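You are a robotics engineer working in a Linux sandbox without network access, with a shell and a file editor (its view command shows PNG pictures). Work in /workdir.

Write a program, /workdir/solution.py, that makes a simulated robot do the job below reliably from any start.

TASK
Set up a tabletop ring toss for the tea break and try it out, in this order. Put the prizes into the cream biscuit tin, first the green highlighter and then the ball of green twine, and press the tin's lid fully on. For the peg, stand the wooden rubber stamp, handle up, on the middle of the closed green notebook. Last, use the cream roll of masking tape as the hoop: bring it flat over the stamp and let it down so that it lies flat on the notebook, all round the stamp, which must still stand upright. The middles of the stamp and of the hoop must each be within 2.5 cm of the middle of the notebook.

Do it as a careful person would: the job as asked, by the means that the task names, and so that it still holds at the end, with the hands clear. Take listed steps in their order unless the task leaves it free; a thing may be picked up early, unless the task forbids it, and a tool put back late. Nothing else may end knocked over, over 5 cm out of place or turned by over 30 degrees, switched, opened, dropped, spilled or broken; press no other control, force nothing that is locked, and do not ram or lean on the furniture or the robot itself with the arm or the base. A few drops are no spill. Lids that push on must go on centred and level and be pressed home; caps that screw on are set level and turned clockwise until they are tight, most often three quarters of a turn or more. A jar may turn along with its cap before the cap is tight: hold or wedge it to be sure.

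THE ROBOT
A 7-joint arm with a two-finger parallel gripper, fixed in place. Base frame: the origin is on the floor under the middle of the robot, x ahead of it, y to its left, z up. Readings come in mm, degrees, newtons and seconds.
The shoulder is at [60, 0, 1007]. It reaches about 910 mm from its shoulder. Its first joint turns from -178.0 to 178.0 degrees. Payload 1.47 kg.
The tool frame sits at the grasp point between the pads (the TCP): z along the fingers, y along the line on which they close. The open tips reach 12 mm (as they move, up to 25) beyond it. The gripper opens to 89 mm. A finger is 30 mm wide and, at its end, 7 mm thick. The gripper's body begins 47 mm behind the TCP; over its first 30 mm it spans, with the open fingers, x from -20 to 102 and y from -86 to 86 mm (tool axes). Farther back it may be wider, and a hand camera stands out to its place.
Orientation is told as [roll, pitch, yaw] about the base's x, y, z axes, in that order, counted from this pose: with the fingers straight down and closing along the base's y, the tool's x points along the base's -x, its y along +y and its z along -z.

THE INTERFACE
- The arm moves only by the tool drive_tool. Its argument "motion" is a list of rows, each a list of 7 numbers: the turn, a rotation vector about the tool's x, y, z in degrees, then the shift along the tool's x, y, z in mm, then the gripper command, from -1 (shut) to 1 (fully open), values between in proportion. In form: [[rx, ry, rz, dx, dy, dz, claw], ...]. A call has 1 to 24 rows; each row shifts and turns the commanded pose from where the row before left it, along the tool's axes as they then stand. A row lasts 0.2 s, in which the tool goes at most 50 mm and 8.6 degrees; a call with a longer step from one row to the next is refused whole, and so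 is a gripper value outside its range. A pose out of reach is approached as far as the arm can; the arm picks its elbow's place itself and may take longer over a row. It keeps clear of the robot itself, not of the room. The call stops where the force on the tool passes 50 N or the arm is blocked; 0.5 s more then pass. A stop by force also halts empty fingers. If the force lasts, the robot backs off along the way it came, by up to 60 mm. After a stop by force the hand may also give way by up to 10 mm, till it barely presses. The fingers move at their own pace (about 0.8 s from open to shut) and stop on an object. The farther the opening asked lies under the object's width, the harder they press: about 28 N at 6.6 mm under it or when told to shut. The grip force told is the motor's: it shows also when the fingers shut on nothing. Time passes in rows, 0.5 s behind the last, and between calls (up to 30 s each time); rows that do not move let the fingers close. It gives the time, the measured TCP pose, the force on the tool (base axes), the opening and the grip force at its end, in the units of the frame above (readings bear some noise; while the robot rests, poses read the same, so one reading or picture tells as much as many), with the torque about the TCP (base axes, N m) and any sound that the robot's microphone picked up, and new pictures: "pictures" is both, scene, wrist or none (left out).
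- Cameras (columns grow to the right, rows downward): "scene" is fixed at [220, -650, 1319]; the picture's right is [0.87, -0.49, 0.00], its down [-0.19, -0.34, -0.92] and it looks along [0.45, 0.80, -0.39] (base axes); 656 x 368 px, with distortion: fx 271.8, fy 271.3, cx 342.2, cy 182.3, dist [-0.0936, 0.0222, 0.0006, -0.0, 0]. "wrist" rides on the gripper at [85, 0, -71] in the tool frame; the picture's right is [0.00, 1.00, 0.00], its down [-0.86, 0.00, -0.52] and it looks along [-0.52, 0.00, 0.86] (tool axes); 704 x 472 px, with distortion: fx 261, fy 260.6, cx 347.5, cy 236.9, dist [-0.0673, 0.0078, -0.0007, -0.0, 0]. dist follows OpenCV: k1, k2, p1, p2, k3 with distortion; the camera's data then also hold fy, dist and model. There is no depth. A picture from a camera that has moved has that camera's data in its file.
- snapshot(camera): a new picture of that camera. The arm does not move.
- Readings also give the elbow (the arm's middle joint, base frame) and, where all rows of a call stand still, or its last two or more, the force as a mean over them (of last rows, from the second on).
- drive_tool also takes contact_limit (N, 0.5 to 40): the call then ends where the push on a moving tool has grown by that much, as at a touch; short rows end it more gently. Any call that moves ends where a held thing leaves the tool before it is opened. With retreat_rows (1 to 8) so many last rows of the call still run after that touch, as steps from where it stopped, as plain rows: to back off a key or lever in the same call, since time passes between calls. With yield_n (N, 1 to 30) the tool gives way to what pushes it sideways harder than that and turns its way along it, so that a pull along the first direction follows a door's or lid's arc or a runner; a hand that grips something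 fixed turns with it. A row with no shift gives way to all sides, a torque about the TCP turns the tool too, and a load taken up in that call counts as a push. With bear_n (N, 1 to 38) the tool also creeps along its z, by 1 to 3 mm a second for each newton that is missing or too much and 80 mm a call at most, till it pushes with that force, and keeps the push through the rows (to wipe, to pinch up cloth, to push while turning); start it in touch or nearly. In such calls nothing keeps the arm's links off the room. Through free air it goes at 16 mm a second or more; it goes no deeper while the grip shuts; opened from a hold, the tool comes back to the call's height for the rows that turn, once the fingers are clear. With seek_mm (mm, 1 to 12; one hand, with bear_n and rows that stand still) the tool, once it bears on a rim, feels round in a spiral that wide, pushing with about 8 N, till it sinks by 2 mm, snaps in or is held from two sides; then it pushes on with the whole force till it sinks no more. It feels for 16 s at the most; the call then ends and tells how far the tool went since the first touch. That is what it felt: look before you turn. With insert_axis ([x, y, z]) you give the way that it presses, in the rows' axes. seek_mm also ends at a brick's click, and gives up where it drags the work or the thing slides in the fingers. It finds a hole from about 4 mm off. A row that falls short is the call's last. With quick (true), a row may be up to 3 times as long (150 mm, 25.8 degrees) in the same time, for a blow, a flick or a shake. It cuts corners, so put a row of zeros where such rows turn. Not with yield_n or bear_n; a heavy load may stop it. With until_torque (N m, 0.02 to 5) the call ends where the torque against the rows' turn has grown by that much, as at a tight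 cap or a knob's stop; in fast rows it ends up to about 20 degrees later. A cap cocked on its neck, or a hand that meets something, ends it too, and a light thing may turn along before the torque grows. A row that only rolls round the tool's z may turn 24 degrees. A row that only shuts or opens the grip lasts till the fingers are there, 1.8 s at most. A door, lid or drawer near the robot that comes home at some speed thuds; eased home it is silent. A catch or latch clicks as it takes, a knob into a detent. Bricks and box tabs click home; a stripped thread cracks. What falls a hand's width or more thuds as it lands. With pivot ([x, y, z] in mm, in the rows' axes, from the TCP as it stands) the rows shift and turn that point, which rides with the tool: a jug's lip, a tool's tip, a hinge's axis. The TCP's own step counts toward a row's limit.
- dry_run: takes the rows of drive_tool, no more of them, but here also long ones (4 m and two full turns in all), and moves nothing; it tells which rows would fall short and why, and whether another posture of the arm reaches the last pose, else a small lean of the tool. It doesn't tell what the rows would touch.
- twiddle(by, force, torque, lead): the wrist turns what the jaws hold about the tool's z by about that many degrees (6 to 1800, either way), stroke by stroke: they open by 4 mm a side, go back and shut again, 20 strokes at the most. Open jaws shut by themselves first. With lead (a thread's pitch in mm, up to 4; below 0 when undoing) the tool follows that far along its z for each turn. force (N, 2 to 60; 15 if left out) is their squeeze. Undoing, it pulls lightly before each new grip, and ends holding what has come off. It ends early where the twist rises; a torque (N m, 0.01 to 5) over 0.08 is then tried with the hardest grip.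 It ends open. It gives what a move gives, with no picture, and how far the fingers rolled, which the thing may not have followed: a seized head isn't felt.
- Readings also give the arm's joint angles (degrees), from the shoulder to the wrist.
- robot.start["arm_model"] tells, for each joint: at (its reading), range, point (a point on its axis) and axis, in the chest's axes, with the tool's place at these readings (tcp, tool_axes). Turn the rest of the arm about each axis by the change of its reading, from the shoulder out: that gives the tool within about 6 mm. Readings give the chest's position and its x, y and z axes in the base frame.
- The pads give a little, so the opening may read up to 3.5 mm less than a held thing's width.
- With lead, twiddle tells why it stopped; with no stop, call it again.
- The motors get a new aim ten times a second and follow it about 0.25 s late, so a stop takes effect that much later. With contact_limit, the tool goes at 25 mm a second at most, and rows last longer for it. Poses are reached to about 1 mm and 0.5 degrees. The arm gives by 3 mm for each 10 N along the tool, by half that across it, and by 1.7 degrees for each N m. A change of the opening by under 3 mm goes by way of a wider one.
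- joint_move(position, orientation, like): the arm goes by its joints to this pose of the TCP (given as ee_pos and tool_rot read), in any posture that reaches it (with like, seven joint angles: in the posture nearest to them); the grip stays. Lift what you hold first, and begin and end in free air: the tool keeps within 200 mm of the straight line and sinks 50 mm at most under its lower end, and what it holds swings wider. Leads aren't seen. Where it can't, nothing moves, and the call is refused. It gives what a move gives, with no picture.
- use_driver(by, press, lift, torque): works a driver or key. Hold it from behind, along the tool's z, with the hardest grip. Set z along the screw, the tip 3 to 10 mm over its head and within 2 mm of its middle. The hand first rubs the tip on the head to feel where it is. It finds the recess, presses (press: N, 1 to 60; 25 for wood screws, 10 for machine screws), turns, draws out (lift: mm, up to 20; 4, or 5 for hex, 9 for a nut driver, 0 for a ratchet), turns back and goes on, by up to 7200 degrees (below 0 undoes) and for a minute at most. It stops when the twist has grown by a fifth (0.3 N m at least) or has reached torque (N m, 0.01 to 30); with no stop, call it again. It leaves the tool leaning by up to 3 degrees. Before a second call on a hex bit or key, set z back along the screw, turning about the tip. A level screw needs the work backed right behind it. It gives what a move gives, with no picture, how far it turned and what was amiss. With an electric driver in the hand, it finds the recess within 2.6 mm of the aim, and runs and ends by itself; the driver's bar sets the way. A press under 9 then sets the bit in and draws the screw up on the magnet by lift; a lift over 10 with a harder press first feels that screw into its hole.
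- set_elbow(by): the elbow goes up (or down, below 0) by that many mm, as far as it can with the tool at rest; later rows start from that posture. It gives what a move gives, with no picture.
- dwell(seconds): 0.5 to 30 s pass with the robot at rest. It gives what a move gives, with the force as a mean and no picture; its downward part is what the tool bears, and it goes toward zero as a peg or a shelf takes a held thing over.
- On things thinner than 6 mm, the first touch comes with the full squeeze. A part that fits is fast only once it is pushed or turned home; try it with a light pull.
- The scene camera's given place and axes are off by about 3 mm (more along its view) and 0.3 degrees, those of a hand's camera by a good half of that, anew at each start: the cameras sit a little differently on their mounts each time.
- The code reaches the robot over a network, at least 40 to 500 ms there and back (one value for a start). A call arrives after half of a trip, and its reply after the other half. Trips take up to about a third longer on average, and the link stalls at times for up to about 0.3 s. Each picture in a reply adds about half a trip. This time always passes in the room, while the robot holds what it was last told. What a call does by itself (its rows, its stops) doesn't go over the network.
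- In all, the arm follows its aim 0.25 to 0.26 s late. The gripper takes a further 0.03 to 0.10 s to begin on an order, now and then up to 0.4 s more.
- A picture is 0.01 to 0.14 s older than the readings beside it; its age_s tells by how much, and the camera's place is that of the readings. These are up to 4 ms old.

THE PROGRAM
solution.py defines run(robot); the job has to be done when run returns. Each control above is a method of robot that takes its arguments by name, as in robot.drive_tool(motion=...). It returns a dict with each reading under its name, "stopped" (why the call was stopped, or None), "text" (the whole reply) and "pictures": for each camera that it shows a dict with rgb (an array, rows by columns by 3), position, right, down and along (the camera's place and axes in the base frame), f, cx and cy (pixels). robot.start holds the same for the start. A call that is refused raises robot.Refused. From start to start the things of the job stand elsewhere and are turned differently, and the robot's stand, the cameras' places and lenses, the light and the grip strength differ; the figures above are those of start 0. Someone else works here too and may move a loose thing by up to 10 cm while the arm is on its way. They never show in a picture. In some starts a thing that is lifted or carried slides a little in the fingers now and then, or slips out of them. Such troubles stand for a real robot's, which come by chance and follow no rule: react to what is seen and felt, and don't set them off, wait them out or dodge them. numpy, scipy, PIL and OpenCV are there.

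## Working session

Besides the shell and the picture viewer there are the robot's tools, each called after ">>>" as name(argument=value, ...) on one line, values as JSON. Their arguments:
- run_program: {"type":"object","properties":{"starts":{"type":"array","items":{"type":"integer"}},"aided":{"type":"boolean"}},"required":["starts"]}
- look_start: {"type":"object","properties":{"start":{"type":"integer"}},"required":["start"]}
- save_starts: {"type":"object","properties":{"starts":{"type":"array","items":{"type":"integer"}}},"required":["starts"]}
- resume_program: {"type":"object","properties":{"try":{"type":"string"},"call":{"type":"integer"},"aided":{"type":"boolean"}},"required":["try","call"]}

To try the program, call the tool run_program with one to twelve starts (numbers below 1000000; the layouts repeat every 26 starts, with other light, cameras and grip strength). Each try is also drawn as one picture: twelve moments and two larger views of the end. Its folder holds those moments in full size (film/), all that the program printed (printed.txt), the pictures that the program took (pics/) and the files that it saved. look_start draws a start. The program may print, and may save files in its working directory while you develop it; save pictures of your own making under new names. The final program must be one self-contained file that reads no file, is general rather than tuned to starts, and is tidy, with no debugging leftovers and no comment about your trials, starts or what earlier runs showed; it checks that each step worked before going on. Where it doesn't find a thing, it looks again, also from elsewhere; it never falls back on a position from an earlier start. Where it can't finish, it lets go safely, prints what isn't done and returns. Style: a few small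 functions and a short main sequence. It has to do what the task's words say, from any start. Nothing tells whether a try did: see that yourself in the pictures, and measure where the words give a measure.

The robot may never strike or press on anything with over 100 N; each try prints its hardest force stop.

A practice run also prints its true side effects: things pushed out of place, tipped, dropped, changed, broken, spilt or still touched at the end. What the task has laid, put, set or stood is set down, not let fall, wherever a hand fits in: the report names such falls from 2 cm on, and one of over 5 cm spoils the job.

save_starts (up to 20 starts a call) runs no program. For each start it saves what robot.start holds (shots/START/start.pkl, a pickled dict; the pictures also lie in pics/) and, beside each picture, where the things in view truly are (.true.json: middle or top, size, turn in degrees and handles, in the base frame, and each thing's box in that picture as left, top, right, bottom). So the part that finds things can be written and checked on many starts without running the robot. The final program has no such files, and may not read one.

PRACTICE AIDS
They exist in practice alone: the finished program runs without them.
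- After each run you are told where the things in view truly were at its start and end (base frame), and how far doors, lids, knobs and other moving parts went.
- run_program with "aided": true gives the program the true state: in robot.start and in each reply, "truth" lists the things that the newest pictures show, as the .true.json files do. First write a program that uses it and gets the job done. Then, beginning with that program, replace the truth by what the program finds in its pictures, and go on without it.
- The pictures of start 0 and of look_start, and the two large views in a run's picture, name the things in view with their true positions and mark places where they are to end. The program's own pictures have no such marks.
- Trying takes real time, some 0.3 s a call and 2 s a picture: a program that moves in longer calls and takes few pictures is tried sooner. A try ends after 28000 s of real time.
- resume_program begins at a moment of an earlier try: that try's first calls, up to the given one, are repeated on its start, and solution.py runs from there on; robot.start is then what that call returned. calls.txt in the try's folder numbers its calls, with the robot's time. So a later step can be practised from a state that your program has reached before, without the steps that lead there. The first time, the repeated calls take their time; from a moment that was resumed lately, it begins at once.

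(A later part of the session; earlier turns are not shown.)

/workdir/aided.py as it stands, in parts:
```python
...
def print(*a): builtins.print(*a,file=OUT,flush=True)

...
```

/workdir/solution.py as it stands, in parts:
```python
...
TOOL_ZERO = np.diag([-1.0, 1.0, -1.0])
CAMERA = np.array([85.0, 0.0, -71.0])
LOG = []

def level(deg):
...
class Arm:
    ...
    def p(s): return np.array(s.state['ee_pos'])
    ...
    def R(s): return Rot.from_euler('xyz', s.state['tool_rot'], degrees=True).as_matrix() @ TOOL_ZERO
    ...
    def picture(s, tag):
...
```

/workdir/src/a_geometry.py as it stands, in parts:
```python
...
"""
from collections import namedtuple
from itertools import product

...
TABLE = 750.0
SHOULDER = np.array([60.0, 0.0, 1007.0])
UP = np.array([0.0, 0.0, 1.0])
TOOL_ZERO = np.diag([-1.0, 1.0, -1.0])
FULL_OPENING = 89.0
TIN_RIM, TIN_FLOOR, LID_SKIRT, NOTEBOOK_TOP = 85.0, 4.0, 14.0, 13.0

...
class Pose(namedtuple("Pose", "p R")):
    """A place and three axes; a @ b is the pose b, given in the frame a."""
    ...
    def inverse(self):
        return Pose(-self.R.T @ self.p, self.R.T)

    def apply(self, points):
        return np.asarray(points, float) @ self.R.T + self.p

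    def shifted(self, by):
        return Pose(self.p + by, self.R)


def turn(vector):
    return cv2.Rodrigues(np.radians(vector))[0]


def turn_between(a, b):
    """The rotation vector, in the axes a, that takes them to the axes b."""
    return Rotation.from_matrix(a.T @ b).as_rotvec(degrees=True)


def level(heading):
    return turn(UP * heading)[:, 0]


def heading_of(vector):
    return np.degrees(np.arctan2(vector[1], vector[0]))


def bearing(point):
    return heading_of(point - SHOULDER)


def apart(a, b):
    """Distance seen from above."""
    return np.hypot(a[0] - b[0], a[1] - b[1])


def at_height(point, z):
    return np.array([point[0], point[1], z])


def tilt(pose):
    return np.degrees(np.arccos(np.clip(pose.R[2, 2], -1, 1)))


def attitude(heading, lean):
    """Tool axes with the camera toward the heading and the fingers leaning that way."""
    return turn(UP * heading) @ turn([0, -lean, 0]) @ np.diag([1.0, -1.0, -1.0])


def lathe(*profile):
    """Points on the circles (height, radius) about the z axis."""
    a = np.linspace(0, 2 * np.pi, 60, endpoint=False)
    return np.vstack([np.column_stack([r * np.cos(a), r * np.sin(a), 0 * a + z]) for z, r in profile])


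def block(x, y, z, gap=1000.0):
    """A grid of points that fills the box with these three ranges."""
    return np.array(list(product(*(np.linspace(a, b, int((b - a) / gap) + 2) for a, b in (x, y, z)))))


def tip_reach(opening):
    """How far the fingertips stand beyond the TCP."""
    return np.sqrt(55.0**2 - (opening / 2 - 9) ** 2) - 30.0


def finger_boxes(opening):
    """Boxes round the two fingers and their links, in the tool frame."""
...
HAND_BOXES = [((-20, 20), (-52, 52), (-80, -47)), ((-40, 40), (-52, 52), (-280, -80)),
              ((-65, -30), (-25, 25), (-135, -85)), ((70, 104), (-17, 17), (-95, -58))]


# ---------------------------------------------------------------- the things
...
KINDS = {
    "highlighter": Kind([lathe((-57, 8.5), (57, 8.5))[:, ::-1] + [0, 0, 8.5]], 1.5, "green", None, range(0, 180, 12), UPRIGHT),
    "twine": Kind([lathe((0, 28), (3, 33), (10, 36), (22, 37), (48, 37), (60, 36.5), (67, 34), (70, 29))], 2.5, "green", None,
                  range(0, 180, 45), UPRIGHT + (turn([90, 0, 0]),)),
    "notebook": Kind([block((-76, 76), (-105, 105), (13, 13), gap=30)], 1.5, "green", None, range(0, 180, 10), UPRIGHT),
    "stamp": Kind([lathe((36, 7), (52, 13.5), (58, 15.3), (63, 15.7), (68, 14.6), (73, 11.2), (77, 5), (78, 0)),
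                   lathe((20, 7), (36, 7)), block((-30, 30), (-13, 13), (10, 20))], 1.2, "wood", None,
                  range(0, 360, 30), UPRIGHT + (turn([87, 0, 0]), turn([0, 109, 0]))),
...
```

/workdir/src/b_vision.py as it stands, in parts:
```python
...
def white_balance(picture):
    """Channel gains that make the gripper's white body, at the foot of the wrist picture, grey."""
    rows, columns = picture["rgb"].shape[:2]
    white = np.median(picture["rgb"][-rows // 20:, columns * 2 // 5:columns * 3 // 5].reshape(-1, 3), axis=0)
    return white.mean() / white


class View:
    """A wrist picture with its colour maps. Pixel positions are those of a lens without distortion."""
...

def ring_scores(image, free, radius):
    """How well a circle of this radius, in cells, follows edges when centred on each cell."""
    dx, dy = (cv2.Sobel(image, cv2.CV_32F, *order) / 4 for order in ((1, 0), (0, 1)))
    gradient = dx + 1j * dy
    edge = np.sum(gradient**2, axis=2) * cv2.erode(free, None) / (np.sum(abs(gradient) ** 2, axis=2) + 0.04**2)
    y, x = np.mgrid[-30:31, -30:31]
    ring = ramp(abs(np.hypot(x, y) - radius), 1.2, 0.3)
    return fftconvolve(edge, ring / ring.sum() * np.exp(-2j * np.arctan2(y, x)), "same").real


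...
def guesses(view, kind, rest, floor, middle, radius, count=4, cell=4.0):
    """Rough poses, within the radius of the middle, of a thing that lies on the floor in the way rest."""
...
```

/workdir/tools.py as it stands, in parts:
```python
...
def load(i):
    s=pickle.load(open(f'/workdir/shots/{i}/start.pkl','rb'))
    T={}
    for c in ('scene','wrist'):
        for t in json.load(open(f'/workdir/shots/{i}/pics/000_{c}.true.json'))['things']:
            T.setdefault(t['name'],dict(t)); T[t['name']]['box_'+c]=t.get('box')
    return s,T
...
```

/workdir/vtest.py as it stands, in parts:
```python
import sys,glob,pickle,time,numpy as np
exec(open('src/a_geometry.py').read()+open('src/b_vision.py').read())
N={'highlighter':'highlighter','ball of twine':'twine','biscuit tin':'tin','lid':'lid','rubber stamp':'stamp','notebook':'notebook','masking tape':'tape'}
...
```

```bash
cd /workdir; python3 - <<'E'
a=open('src/a_geometry.py').read()
a=a.replace('lathe((-57, 8.5), (57, 8.5))[:, ::-1]','lathe(*product(range(-57, 58, 19), [8.5]))[:, ::-1]')
a=a.replace('block((-30, 30), (-13, 13), (10, 20))]','block((-30, 30), (-13, 13), (10, 20), gap=12)]')
a=a.replace('from collections import namedtuple\n','import re\nfrom collections import namedtuple\n')
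a=a.replace('''def attitude(''','''def alike(a, b, distance, angle):
    return np.linalg.norm(a.p - b.p) < distance and np.linalg.norm(turn_between(a.R, b.R)) < angle


def wrap(angle, period=360.0):
    return (angle + period / 2) % period - period / 2


def attitude(''')
a=a.replace('''def lathe(''','''def tool_heading(axes):
    return heading_of(axes[:, 1]) + 90


def lathe(''')
open('src/a_geometry.py','w').write(a)
E
cat > src/c_arm.py <<'E'


# ---------------------------------------------------------------- the arm

class Mishap(Exception):
    """Something went wrong that another attempt may put right."""


def high_pose(azimuth, aside=0.0, lean=31.0):
    """A tool pose high over the near edge of the table."""
    return Pose(at_height(SHOULDER + level(azimuth) * 420, TABLE + 420), attitude(azimuth + aside, lean))


def looking_pose(point, height=250.0):
    """A tool pose that looks down on the point; far out, it keeps back from what stands behind."""
    radii, radius, heading = (320, 520, 700, 850), apart(point, SHOULDER), bearing(point)
    axes = attitude(heading, np.interp(radius, radii, (10, 31, 31, 45)))
    eye = at_height(point, TABLE + height) - level(heading) * np.interp(radius, radii, (-60, 20, 50, 90))
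    return Pose(eye - axes @ CAMERA, axes)


class Arm:
    """Moves given in the base frame, and pictures from the wrist."""

    def __init__(self, robot):
        self.robot, self.reading = robot, robot.start
        self.gains = white_balance(robot.start["pictures"]["wrist"])
        self.opening, self.heard_snap = FULL_OPENING, False

    @property
    def pose(self):
        axes = Rotation.from_euler("xyz", self.reading["tool_rot"], degrees=True).as_matrix() @ TOOL_ZERO
        return Pose(np.array(self.reading["ee_pos"]), axes)

    @property
    def width(self):
        return self.reading["gripper_width"]

    def view(self):
        return View(self.robot.snapshot(camera="wrist")["pictures"]["wrist"], self.gains, self.pose, self.width)

    def drive(self, rows, **options):
        """Run the rows; tell whether they ran to their end."""
        claw = 2 * self.opening / FULL_OPENING - 1
        self.reading = self.robot.drive_tool(motion=[[*map(float, row), claw] for row in rows], **options)
        self.heard_snap |= bool(re.search("heard:.*snap", self.reading["text"]))
        return not self.reading["stopped"]

    def grip(self, opening):
        self.opening = opening
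        self.drive([np.zeros(6)])

    def follow(self, poses, step, **options):
        """Go through the poses in straight lines; tell whether nothing stopped the tool."""
        rows, last = [], self.pose
        for pose in poses:
            shift, swing = pose.p - last.p, turn_between(last.R, pose.R)
            count = int(max(np.linalg.norm(shift) / step, np.linalg.norm(swing) / 8)) + 1
            rows += [[*swing / count, *(shift / count @ last.R @ turn(swing * k / count))] for k in range(count)]
            last = pose
        return all(self.drive(rows[k:k + 24], **options) for k in range(0, len(rows), 24))

    def go(self, *poses, step=45.0):
        """Move through free air, and make sure of arriving."""
        for path in (poses, poses[-1:]):
            if not alike(self.pose, poses[-1], 1.8, 1.2) and not self.follow(path, step):
                raise Mishap(self.reading["stopped"])
        if not alike(self.pose, poses[-1], 6, 3):
            raise Mishap("the arm fell short")

    def come_down(self, pose, step=5.0, limit=4.0):
        """Line up over the pose and sink to it, or till something is touched; give the height left."""
        self.go(Pose(at_height(pose.p, self.pose.p[2]), pose.R))
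        self.follow([pose], step, contact_limit=limit)
        return self.pose.p[2] - pose.p[2]

    def press(self, force):
        """Feel round for a fit below the tool and push it home."""
        self.drive(np.zeros((2, 6)), bear_n=force, seek_mm=7, insert_axis=(-UP @ self.pose.R).tolist())

    def unwind(self):
        """Take up a relaxed posture, with every joint far from its stops."""
        azimuth = float(np.clip(bearing(self.pose.p), -15, 55))
        pose = high_pose(azimuth)
        if self.pose.p[2] < TABLE + 300:
            self.follow([Pose(pose.p, self.pose.R)], 45)
        angles = Rotation.from_matrix(pose.R @ TOOL_ZERO).as_euler("xyz", degrees=True)
        try:
            self.reading = self.robot.joint_move(position=pose.p.tolist(), orientation=angles.tolist(),
                                                 like=[azimuth, -30, 0, 120, 0, 55, 0])
        except self.robot.Refused:
            self.follow([pose], 45)
E
cat > src/d_plans.py <<'E'


# ---------------------------------------------------------------- grasps and goals
# A grasp is a pose of the tool, a goal a pose of the thing; each comes with a penalty.

def pinch(point, heading, lean, width, lowest):
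    """The tool pose whose pads cover the point, with their lower corner at the height lowest."""
    axes = attitude(heading, lean)
    depth = (point[2] - lowest - 15 * abs(axes[2, 0])) / -axes[2, 2]
    return Pose(point + axes[:, 2] * (depth - tip_reach(width)), axes)


def highlighter_grasps(pose):
    heading = heading_of(pose.R[:, 0])
    return [(pinch(pose.apply([shift, 0, 8.5]), heading + flip, lean, 17, pose.p[2] + 2), abs(shift) / 3 + abs(lean - 20) / 4)
            for flip, lean, shift in product((0, 180), (0, 10, 20, 30), (-30, -15, 0, 15, 30))]


def twine_grasps(pose):
    middle = pose.apply([0, 0, 35])
    standing = abs(pose.R[2, 2]) > 0.7
    headings = bearing(middle) + np.arange(-90, 91, 15) if standing else heading_of(pose.R[:, 2]) + np.arange(0, 360, 90)
    return [(Pose(middle + UP * 8, attitude(heading, lean)), abs(lean - 15) / 4) for heading, lean in product(headings, (5, 15, 25))]


def lid_grasps(pose):
    knob = pose.apply([0, 0, 28])
    return [(pinch(knob, bearing(knob) + aside, lean, 20, knob[2] - 9), abs(lean - 16) / 2)
            for aside, lean in product(range(-60, 61, 30), (10, 18, 23))]


def stamp_grasps(pose):
    knob = pose.apply([0, 0, 62])
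    if tilt(pose) > 45:
        return [(pinch(knob, heading_of(pose.R[:, 2]) + flip, lean, 31, knob[2] - 13), 0)
                for flip, lean in ((180, 45), (180, 52), (0, -20), (0, -28))]
    return [(Pose(knob, attitude(bearing(knob) + aside, lean)) @ Pose(-8 * UP, np.eye(3)), abs(aside) / 10 + (lean - 30) / 5)
            for aside, lean in product(range(-30, 31, 15), (30, 40, 50))]


def tape_grasps(pose):
    return [(pinch(pose.apply(20 * UP) + level(heading + 90) * side, heading, 40, 21, pose.p[2] + 3), 0)
            for heading, side in product(bearing(pose.p) + np.arange(-90, 91, 15), (-45.5, 45.5))]


def all_round(axes=np.eye(3)):
    return [turn(UP * yaw) @ axes for yaw in range(0, 360, 15)]


def highlighter_goals(poses, hold):
    """To one side of the tin, which leaves room for the twine."""
    middle = poses["tin"].p + UP * TIN_FLOOR
    return [(Pose(middle + axes @ [ahead, side, 0], axes), abs(ahead) / 10)
            for axes, ahead, side in product(all_round(), (-15, 0, 15), (-25, 25))]


def twine_goals(poses, hold):
    """On the tin's floor beside the highlighter, so that the lid can shut."""
    across = poses["highlighter"].R[:, 1]
    aside = (poses["highlighter"].p - poses["tin"].p) @ across
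    middle = poses["tin"].p + UP * (TIN_FLOOR + 35) - across * np.copysign(np.clip(58 - abs(aside), 15, 48), aside)
    return [(Pose(middle - axes[:, 2] * 35, axes), 0) for axes in all_round(poses["twine"].R)]


def lid_goals(poses, hold):
    return [(Pose(poses["tin"].p + UP * (TIN_RIM - LID_SKIRT), axes), 0) for axes in all_round()]


def stamp_goals(poses, hold):
    """With its long side pointing a way along which the hand can later bring the tape."""
    middle = poses["notebook"].p + UP * NOTEBOOK_TOP
    return [(Pose(middle, axes), min(strain(Pose(middle, attitude(heading_of(axes[:, 0]) + flip, 40))) for flip in (0, 180)))
            for axes in all_round()]


def tape_goals(poses, hold):
    """With the finger that is inside the roll beside the stamp's long side."""
    stamp = poses["stamp"]
    yaw = heading_of(stamp.R[:, 0]) - tool_heading(hold.R.T)
    return [(Pose(stamp.p, turn(UP * (yaw + flip + askew))), abs(askew)) for flip, askew in product((0, 180), (-12, 0, 12))]


# base: what the thing is put on; width: the opening that holds it; opening, release: those before and after.
Handling = namedtuple("Handling", "base width opening release grasps goals")
HANDLING = {
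    "highlighter": Handling("tin", 16, 34, 28, highlighter_grasps, highlighter_goals),
    "twine": Handling("tin", 72, FULL_OPENING, 84, twine_grasps, twine_goals),
    "lid": Handling("tin", 21, 44, 44, lid_grasps, lid_goals),
    "stamp": Handling("notebook", 31, 55, 55, stamp_grasps, stamp_goals),
    "tape": Handling("stamp", 21, 44, 30, tape_grasps, tape_goals),
}


def strain(tool):
    """A penalty for a tool pose that stretches, folds or twists the arm."""
    flange = tool.apply(-247 * UP) - SHOULDER
    along = flange @ tool.R[:, 2]
    wrist = np.hypot(along, np.sqrt(max(flange @ flange - along**2, 0)) - 76)
    twist = abs(wrap(tool_heading(tool.R) - bearing(tool.p)))
    return max(0, wrist - 600) + max(0, 230 - wrist) / 2 + max(0, twist - 100) + twist / 20


def crowding(tool, opening, obstacles):
    """A penalty for a hand that, sinking to this pose, passes near the obstacle points or the table."""
    low, high = np.array(finger_boxes(opening) + HAND_BOXES, float).transpose(2, 0, 1)
    near = obstacles[np.linalg.norm(obstacles - tool.p, axis=1) < 220]
    points = tool.inverse().apply(np.vstack([near - UP * rise for rise in (0, 15, 30, 45)]))[:, None]
    beyond = np.maximum(low - points, points - high)
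    gaps = np.linalg.norm(np.maximum(beyond, 0), axis=2) + np.minimum(beyond.max(axis=2), 0)
    return 3 * max(0, 12 - gaps.min(initial=tool.apply(HAND_CORNERS)[:, 2].min() - TABLE - 15))


def easiest(options, further):
    """The cost and index of the best of the (tool pose, penalty) options; further(tool) adds to the cost."""
    best = (np.inf, None)
    for cost, index in sorted((penalty + strain(tool), index) for index, (tool, penalty) in enumerate(options)):
        if cost < best[0]:
            best = min(best, (cost + further(options[index][0]), index))
    return best
E
cat > src/e_bench.py <<'E'


# ---------------------------------------------------------------- finding, picking and placing

SURVEYS = ([(-15,), (20,), (55,)], [(-15, -45, 50), (5, 0, 50), (35, 0, 50), (55, 45, 50)], [(-5, 0, 10), (20, 0, 10), (45, 0, 10)])
CARRYING_HEIGHT = TABLE + 120


class Bench:
    """Where the things are, and the ways to handle them."""

    def __init__(self, robot):
        self.arm = Arm(robot)
        self.poses = {}
        self.fresh = set()  # the things that the latest close look has confirmed
        self.held, self.hold = None, None  # the thing in the hand, and its pose in the tool frame
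        self.tried = []  # the grasps begun so far

    # Moving about

    def lifted(self, tool):
        """The tool pose, raised till the hand and its load clear the things on the table."""
        points = [HAND_CORNERS, [25 * UP]] + ([self.hold.apply(body(self.held))] if self.held else [])
        return tool.shifted(UP * max(0, CARRYING_HEIGHT - tool.apply(np.vstack(points))[:, 2].min()))

    def rise(self):
        self.arm.go(self.lifted(self.arm.pose), step=25)

    def travel(self, goal):
        """Go to above the goal, turning the wrist the way that doesn't wind it up."""
        start = self.arm.pose
        twists = [wrap(tool_heading(pose.R) - bearing(pose.p)) + bearing(pose.p) for pose in (start, goal)]
        halfway = Pose((start.p + goal.p) / 2, turn(UP * (twists[1] - twists[0]) / 2) @ start.R)
        self.arm.go(*map(self.lifted, (start, halfway, goal)))

    # Finding things

    def floor(self, name, point):
        """The height of what the thing would lie on at this point."""
        others = {other: pose.inverse().apply(point) for other, pose in self.poses.items() if other != name}
        if name in ("tin", "notebook"):
            return TABLE
        if "lid" in others and np.hypot(*others["lid"][:2]) < 100:
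            return self.poses["lid"].p[2] + LID_SKIRT + 1
        if "tin" in others and np.hypot(*others["tin"][:2]) < 98:
            return TABLE + (TIN_RIM - LID_SKIRT if name == "lid" else TIN_FLOOR)
        if "notebook" in others and all(abs(others["notebook"][:2]) < (77, 105)):
            return TABLE + NOTEBOOK_TOP
        return TABLE

    def refit(self, view, name):
        """Correct the thing's pose a little; tell whether the view shows it there."""
        last = self.poses[name]
        seen = fit(view, KINDS[name], last)
        if seen.score > 0.62 and seen.share > 0.2 and apart(seen.pose.p, last.p) < 18:
            self.poses[name] = Pose(at_height(seen.pose.p, last.p[2]), seen.pose.R)
            return True
        return False

    def search(self, views, name, radius):
        """Take the pose that the views bear out best, within the radius of their eyes; tell whether there is one."""
        kind, found = KINDS[name], []
        floors = {TABLE} | {self.floor(name, pose.p) for pose in self.poses.values()}
        for view, rest, floor in product(views, kind.rests, floors):
            for guess in guesses(view, kind, rest, floor, view.eye.p, radius):
                if abs(self.floor(name, guess.p) - floor) > 1:
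                    continue
                seen = fit(view, kind, guess)
                if seen.score > 0.6 and seen.share > 0.4:
                    pose = Pose(at_height(seen.pose.p, guess.p[2]), seen.pose.R)
                    found.append((support(views, kind, pose), pose))
        score, pose = max(found, key=lambda item: item[0], default=(0, None))
        if score > 0.62:
            self.poses[name] = pose
        return score > 0.62

    def survey(self, names):
        """Look over the whole table, from more and more places, till these things are found."""
        self.arm.opening, self.fresh = FULL_OPENING, set()
        for places in SURVEYS:
            views = []
            for place in sorted(places, reverse=bool(bearing(self.arm.pose.p) > 20)):
                self.travel(high_pose(*place))
                views.append(self.arm.view())
            names = [name for name in names if not self.search(views, name, 600)]
            if not names:
                return
        raise Mishap("can't find the " + " or the ".join(names))

    def find(self, name):
        """Make sure from close by where the thing is, and those that lie with it."""
        for _ in range(5):
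            if name in self.fresh:
                return
            if name not in self.poses:
                self.survey([other for other in KINDS if other not in self.poses])
            point, self.arm.opening = self.poses[name].p, FULL_OPENING
            self.travel(looking_pose(point))
            view = self.arm.view()
            self.fresh = {other for other, pose in self.poses.items() if apart(pose.p, point) < 70 and self.refit(view, other)}
            if name not in self.fresh and not self.search([view], name, 240):
                self.survey([name])
        raise Mishap(f"can't make out the {name}")

    # Planning

    def obstacles(self, floor, *ignored):
        points = np.vstack([pose.apply(body(name)) for name, pose in self.poses.items() if name not in ignored])
        return points[points[:, 2] > floor + 1]

    def placings(self, name, hold):
        """The tool poses, with penalties, that bring the thing to its goals when it is held like this."""
        return [(goal @ hold.inverse(), penalty) for goal, penalty in HANDLING[name].goals(self.poses, hold)]

    def best_placing(self, name, hold):
        handling = HANDLING[name]
        obstacles = self.obstacles(TABLE + NOTEBOOK_TOP, name, "stamp" if name == "tape" else name)
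        return easiest(self.placings(name, hold), lambda tool: crowding(tool, handling.release, obstacles))

    def best_grasp(self, name):
        handling, pose = HANDLING[name], self.poses[name]
        obstacles = self.obstacles(pose.apply(body(name))[:, 2].min(), name)
        return easiest(handling.grasps(pose), lambda tool: crowding(tool, handling.opening, obstacles)
                       + self.best_placing(name, tool.inverse() @ pose)[0]
                       + 8 * sum(alike(tool, earlier, 10, 6) for earlier in self.tried))

    # Picking up

    def aim_at(self, name, choice):
        """The chosen grasp, corrected by a new picture."""
        if not self.refit(self.arm.view(), name):
            raise Mishap(f"the {name} is no longer where it was")
        return HANDLING[name].grasps(self.poses[name])[choice][0]

    def pick(self, name):
        handling, arm = HANDLING[name], self.arm
        _, choice = self.best_grasp(name)
        grasp = handling.grasps(self.poses[name])[choice][0]
        self.tried.append(grasp)
        arm.opening, self.fresh = handling.opening, set()
        self.travel(grasp)
        arm.come_down(self.aim_at(name, choice).shifted(UP * 25))
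        arm.come_down(self.aim_at(name, choice), step=3)
        if not alike(arm.pose, self.aim_at(name, choice), 6, 5):
            raise Mishap(f"the fingers aren't round the {name}")
        arm.grip(0)
        if abs(arm.width - handling.width) > 5:
            arm.grip(handling.opening)
            raise Mishap(f"the fingers didn't get hold of the {name}")
        self.held, self.hold = name, arm.pose.inverse() @ self.poses[name]
        self.rise()

    # Setting down

    def gripping(self):
        return self.arm.width > HANDLING[self.held].width - 8

    def check_load(self):
        """See how the load sits in the fingers now, and that its base is still in place."""
        name, base, tool = self.held, HANDLING[self.held].base, self.arm.pose
        if not self.gripping():
            raise Mishap(f"the {name} slipped out of the fingers")
        view = self.arm.view()
        swing = 0.01 if name == "twine" else 8
        for pitch in (0, 20, -20, 40, -40):
            start = tool @ Pose(np.zeros(3), turn([0, pitch, 0])) @ self.hold
            seen = fit(view, KINDS[name], start, (5, 3, 5, swing / 5, swing, swing / 5), tool, 14)
            if seen.score > 0.62:
                self.hold = tool.inverse() @ seen.pose
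                break
        else:
            raise Mishap(f"can't see how the {name} is held")
        if name != "lid" and not self.refit(view, base):
            raise Mishap(f"the {base} is no longer where it was")

    def bring(self):
        """Carry the load over its goal and line it up just above; give the tool pose that sets it down."""
        _, choice = self.best_placing(self.held, self.hold)
        for _ in range(3):
            self.travel(self.placings(self.held, self.hold)[choice][0])
            self.check_load()
            aim = self.placings(self.held, self.hold)[choice][0]
            unhindered = self.arm.come_down(aim.shifted(UP * 30)) < 4
            self.check_load()
            better = self.placings(self.held, self.hold)[choice][0]
            if unhindered and alike(aim, better, 12, 8):
                return better
        raise Mishap(f"the way down isn't free for the {self.held}")

    def touch_down(self, aim):
        """Sink gently till the load is borne; give how far above the aim that was."""
        return self.arm.come_down(aim.shifted(UP * -12), step=1.5, limit=2.5) - 12

    def let_go(self, pose):
        """Open the fingers on the load, which now has about this pose, and draw back upward."""
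        name, self.held = self.held, None
        self.poses[name] = pose
        self.arm.grip(HANDLING[name].release)
        self.rise()

    def place(self):
        for _ in range(3):
            aim = self.bring()
            if abs(self.touch_down(aim)) < 10 and self.gripping():
                return self.let_go(aim @ self.hold)
        raise Mishap(f"the {self.held} doesn't come to rest at the right height")

    def recover(self):
        """After a mishap: put back what is still held, and free the arm."""
        if self.held and self.gripping():
            aim = self.poses[self.held] @ self.hold.inverse()
            self.travel(aim)
            self.arm.come_down(aim.shifted(UP * 20))
            self.touch_down(aim)
            self.let_go(self.poses[self.held])
        elif self.held:
            name, self.held = self.held, None
            self.poses[name] = Pose(at_height(self.arm.pose.apply(self.hold.p), TABLE), np.eye(3))
        self.fresh = set()
        self.rise()
E
cat > src/f_steps.py <<'E'


# ---------------------------------------------------------------- the job

def move(bench, name, in_place):
    """Put the thing on its base unless it is there already; tell whether it is seen there afterwards."""
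    def seen_in_place():
        bench.find(HANDLING[name].base)
        bench.find(name)
        return in_place(bench.poses[name], bench.poses)

    if seen_in_place():
        return True
    bench.pick(name)
    bench.place()
    return seen_in_place()


def in_tin(pose, poses):
    return apart(pose.p, poses["tin"].p) < 80 and pose.p[2] < TABLE + 45


def on_middle(pose, poses):
    return apart(pose.p, poses["notebook"].p) < 13 and tilt(pose) < 10


def round_stamp(pose, poses):
    return apart(pose.p, poses["stamp"].p) < 15 and tilt(pose) < 10


def close_tin(bench):
    arm = bench.arm
    bench.find("tin")
    bench.find("lid")
    bench.pick("lid")
    for _ in range(3):
        aim = bench.bring()
        bench.touch_down(aim)
        arm.heard_snap = False
        arm.press(20)
        if not arm.heard_snap and arm.pose.p[2] < aim.p[2] + 5:
            arm.press(30)
        if arm.heard_snap or abs(arm.pose.p[2] - aim.p[2]) < 5 and bench.gripping():
            bench.let_go(aim @ bench.hold)
            return True
    raise Mishap("the lid doesn't go home")


STEPS = {
    "put the highlighter into the tin": lambda bench: move(bench, "highlighter", in_tin),
    "put the twine into the tin": lambda bench: move(bench, "twine", in_tin),
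    "press the lid on": close_tin,
    "stand the stamp on the notebook": lambda bench: move(bench, "stamp", on_middle),
    "lay the tape round the stamp": lambda bench: move(bench, "tape", round_stamp),
}


def persist(bench, step, attempts=7):
    """Try the step till it is seen to have worked; tell whether it did."""
    for _ in range(attempts):
        try:
            if step(bench):
                return True
        except (Mishap, bench.arm.robot.Refused) as mishap:
            print("Trying again:", mishap)
            try:
                bench.recover()
            except Mishap:
                bench.arm.unwind()
    return False


def run(robot):
    bench = Bench(robot)
    bench.arm.unwind()
    to_do = list(STEPS)
    while to_do and persist(bench, STEPS[to_do[0]]):
        to_do.pop(0)
    print("Not done: " + "; ".join(to_do) if to_do else "The ring toss is set up and tried out.")
E
python3 - <<'E'
a=open('/workdir/src/a_geometry.py').read()
a=a.replace("FULL_OPENING = 89.0\n","CAMERA = np.array([85.0, 0.0, -71.0])\nFULL_OPENING = 89.0\n")
a=a.replace("((70, 104), (-17, 17), (-95, -58))]\n","((70, 104), (-17, 17), (-95, -58))]\nHAND_CORNERS = np.vstack([block(*box) for box in HAND_BOXES])\n")
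a+='''

def body(name):
    return np.vstack(KINDS[name].parts)
'''
open('/workdir/src/a_geometry.py','w').write(a)
b=open('/workdir/src/b_vision.py').read()
b=b.replace("def ring_scores(",'''def support(views, kind, pose):
    """The pose's score over all the views that show it, a little less if they show little of it."""
    seen = [fit(view, kind, pose, (4, 4, 2, 0.01, 0.01, 5), reach=6) for view in views]
    return sum(each.share**2 * each.score for each in seen) / (0.08 + sum(each.share**2 for each in seen))


def ring_scores(''')
open('/workdir/src/b_vision.py','w').write(b)
E
cat > src/z_debug.py <<'E'


# ---- development logging
import pickle as _pickle, time as _time, traceback as _tb, inspect as _inspect
_OUT, _LOG = open("out.txt", "w"), []
def _say(*a): print(*a, file=_OUT, flush=True)
_KNOWN = ('time_s','ee_pos','tool_rot','wrist_force','ft_torque','gripper_width','finger_force','joint angles','elbow','chest position','chest axes',"joints allow a turn about the tool's z of",'truth')
def _where(): return ">".join(f.function for f in _inspect.stack(0)[2:7][::-1] if f.function not in ("<genexpr>", "wrapped", "follow", "<lambda>", "persist", "run", "_drive", "_view"))
_drive0, _view0, _fit0, _run0 = Arm.drive, Arm.view, fit, run
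def _drive(self, rows, **kw):
    ok = _drive0(self, rows, **kw); st = self.reading
    extra = [l[:170] for l in st['text'].split('\n') if l.split(':')[0] not in _KNOWN and 'mean force' not in l and 'changed by as much' not in l]
    _say(f"  t{st['time_s']} {_where()} n{len(rows)} p{st['ee_pos']} F{st['wrist_force']} w{st['gripper_width']} f{st['finger_force']} q{np.round(st['joint angles']).astype(int).tolist()} e{st['elbow'][2]:.0f}", 'STOP' if st['stopped'] else '', extra or '')
    return ok
def _view(self):
    v = _view0(self); _say(f"  VIEW {len(_LOG)} {_where()}")
    _LOG.append((_where(), dict(ee_pos=self.reading['ee_pos'], tool_rot=self.reading['tool_rot'], gripper_width=self.width, gains=self.gains,
                 pictures={'wrist': {k: x for k, x in v.lens.items() if k != 'rgb'}}, png=cv2.imencode('.png', v.lens['rgb'])[1].tobytes(), fits=[])))
    return v
def fit(view, kind, start, *a, **k):
    s = _fit0(view, kind, start, *a, **k); caller = _inspect.currentframe().f_back.f_code.co_name
    if caller in ("refit", "check_load"):
        n = [n for n in KINDS if KINDS[n] is kind][0]; _LOG[-1][1]['fits'].append((n, s.pose.p, s.pose.R, s.score, s.share))
        _say(f"      {caller} {n} score {s.score:.2f} share {s.share:.2f} at {s.pose.p.round(1)} moved {(s.pose.p - start.p).round(1)} turned {np.linalg.norm(turn_between(start.R, s.pose.R)):.1f} tilt {tilt(s.pose):.1f}")
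    return s
Arm.drive, Arm.view = _drive, _view
def _trace(name, show):
    f = getattr(Bench, name)
    def wrapped(self, *a):
        t = _time.process_time(); r = f(self, *a); _say(f"    {name}", show(self, a, r), f"cpu {_time.process_time() - t:.1f}"); return r
    setattr(Bench, name, wrapped)
_trace("search", lambda s, a, r: f"{a[1]} {r} " + (f"{s.poses[a[1]].p.round(1)} tilt {tilt(s.poses[a[1]]):.0f}" if r else ""))
_trace("best_grasp", lambda s, a, r: f"{a[0]} cost {r[0]:.1f} choice {r[1]}")
_trace("touch_down", lambda s, a, r: f"{s.held} {r:.1f}")
_init0 = Mishap.__init__
def _init(self, *a): _init0(self, *a); _say("MISHAP", *a)
Mishap.__init__ = _init
def run(robot):
    try: _run0(robot)
    except BaseException: _say(_tb.format_exc()); raise
    finally: _pickle.dump(_LOG, open("log.pkl", "wb"))
E
cat > build.sh <<'E'
#!/bin/bash
cd /workdir; cat src/[a-f]_*.py > clean.py
if [ "$1" = final ]; then cp clean.py solution.py; else cat clean.py src/z_debug.py > solution.py; fi
python3 -c "import ast;ast.parse(open('solution.py').read())"; wc -l clean.py
E
chmod +x build.sh; ./build.sh
cat > plantest.py <<'E'
import time,tools
exec(open('clean.py').read())
N={'highlighter':'highlighter','ball of twine':'twine','biscuit tin':'tin','lid':'lid','rubber stamp':'stamp','notebook':'notebook','masking tape':'tape'}
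for i in range(26):
    s,T=tools.load(i); b=Bench.__new__(Bench); b.tried=[]; b.poses={N[n]:Pose(at_height(t['centre'],TABLE),turn(UP*t['yaw'])) for n,t in T.items() if n in N}
    if len(b.poses)<7: print(i,'missing',set(KINDS)-set(b.poses)); continue
    out=f'{i:2}'; t0=time.time()
    for n,h in HANDLING.items():
        c,k=b.best_grasp(n); g=h.grasps(b.poses[n])[k][0]; hold=g.inverse()@b.poses[n]; c2,k2=b.best_placing(n,hold); p=b.placings(n,hold)[k2][0]
        b.poses[n]=p@hold; out+=f" | {n[:4]} {c-c2:3.0f}+{c2:3.0f} l{np.degrees(np.arcsin(g.R[2,0])):3.0f} h{wrap(tool_heading(g.R)-bearing(g.p)):4.0f},{wrap(tool_heading(p.R)-bearing(p.p)):4.0f}"
    print(out,f'{time.time()-t0:.1f}s')
E
python3 plantest.py
```

```text
866 clean.py
0 missing {'lid'}
 1 | high   4+ 12 l 10 h -26,  -6 | twin   0+ 18 l 15 h   0,  72 | lid   1+  0 l 18 h   0,  -4 | stam   0+  4 l 30 h   0,  11 | tape   0+  4 l 40 h   4, -72 9.7s
2 missing {'lid'}
3 missing {'lid'}
4 missing {'lid'}
5 missing {'lid'}
 6 | high   3+ 12 l 10 h  18, -11 | twin   0+ 12 l 15 h   0, -97 | lid   1+  0 l 18 h   0,  -2 | stam   0+  3 l 30 h   0,   6 | tape   0+  3 l 40 h   4, -60 4.2s
7 missing {'lid'}
 8 | high   6+ 11 l 10 h  72,   0 | twin   2+ 12 l 25 h   0, -88 | lid   1+  0 l 18 h   0,  -5 | stam   0+  4 l 30 h   0,  15 | tape   0+  3 l 40 h   4, -63 5.9s
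9 missing {'lid'}
10 missing {'lid'}
11 | high   7+ 12 l 10 h  83,   8 | twin   2+ 10 l 25 h   0, -75 | lid   1+  0 l 18 h   0,  -5 | stam   5+  4 l 40 h   0,   5 | tape   0+  4 l 40 h   4, -80 16.0s
12 missing {'lid'}
13 | high   4+ 11 l 10 h -22,   5 | twin   3+ 18 l 15 h -60, -73 | lid   1+  0 l 18 h   0,  -0 | stam   0+  4 l 30 h   0,  34 | tape   0+  2 l 40 h  -4, -45 2.2s
14 | high  25+ 27 l 10 h -26,  -5 | twin   0+ 12 l 15 h   0,  82 | lid   1+  0 l 18 h   0,  -6 | stam   0+  3 l 30 h   0,   1 | tape   0+  3 l 40 h   4, -56 2.8s
15 | high   3+ 11 l 10 h  -9,   1 | twin   0+ 18 l 15 h   0, -76 | lid   1+  0 l 18 h   0,  -7 | stam   0+  4 l 30 h   0,  14 | tape   0+  4 l 40 h   4, -73 11.6s
16 missing {'lid'}
17 missing {'lid'}
18 missing {'lid'}
19 | high   4+ 12 l 10 h -31,   6 | twin   2+ 11 l 25 h   0, -75 | lid   1+  0 l 18 h   0,  -2 | stam   5+  3 l 30 h  30,  -5 | tape   0+  3 l 40 h  -4,  61 15.5s
20 missing {'lid'}
21 | high   6+ 12 l 10 h  74,   1 | twin   0+ 14 l 15 h   0, -87 | lid   1+  0 l 18 h   0,  -7 | stam   0+  4 l 30 h   0,   7 | tape   0+  4 l 40 h   4, -80 13.5s
22 missing {'lid'}
23 missing {'lid'}
24 missing {'lid'}
25 missing {'lid'}
```

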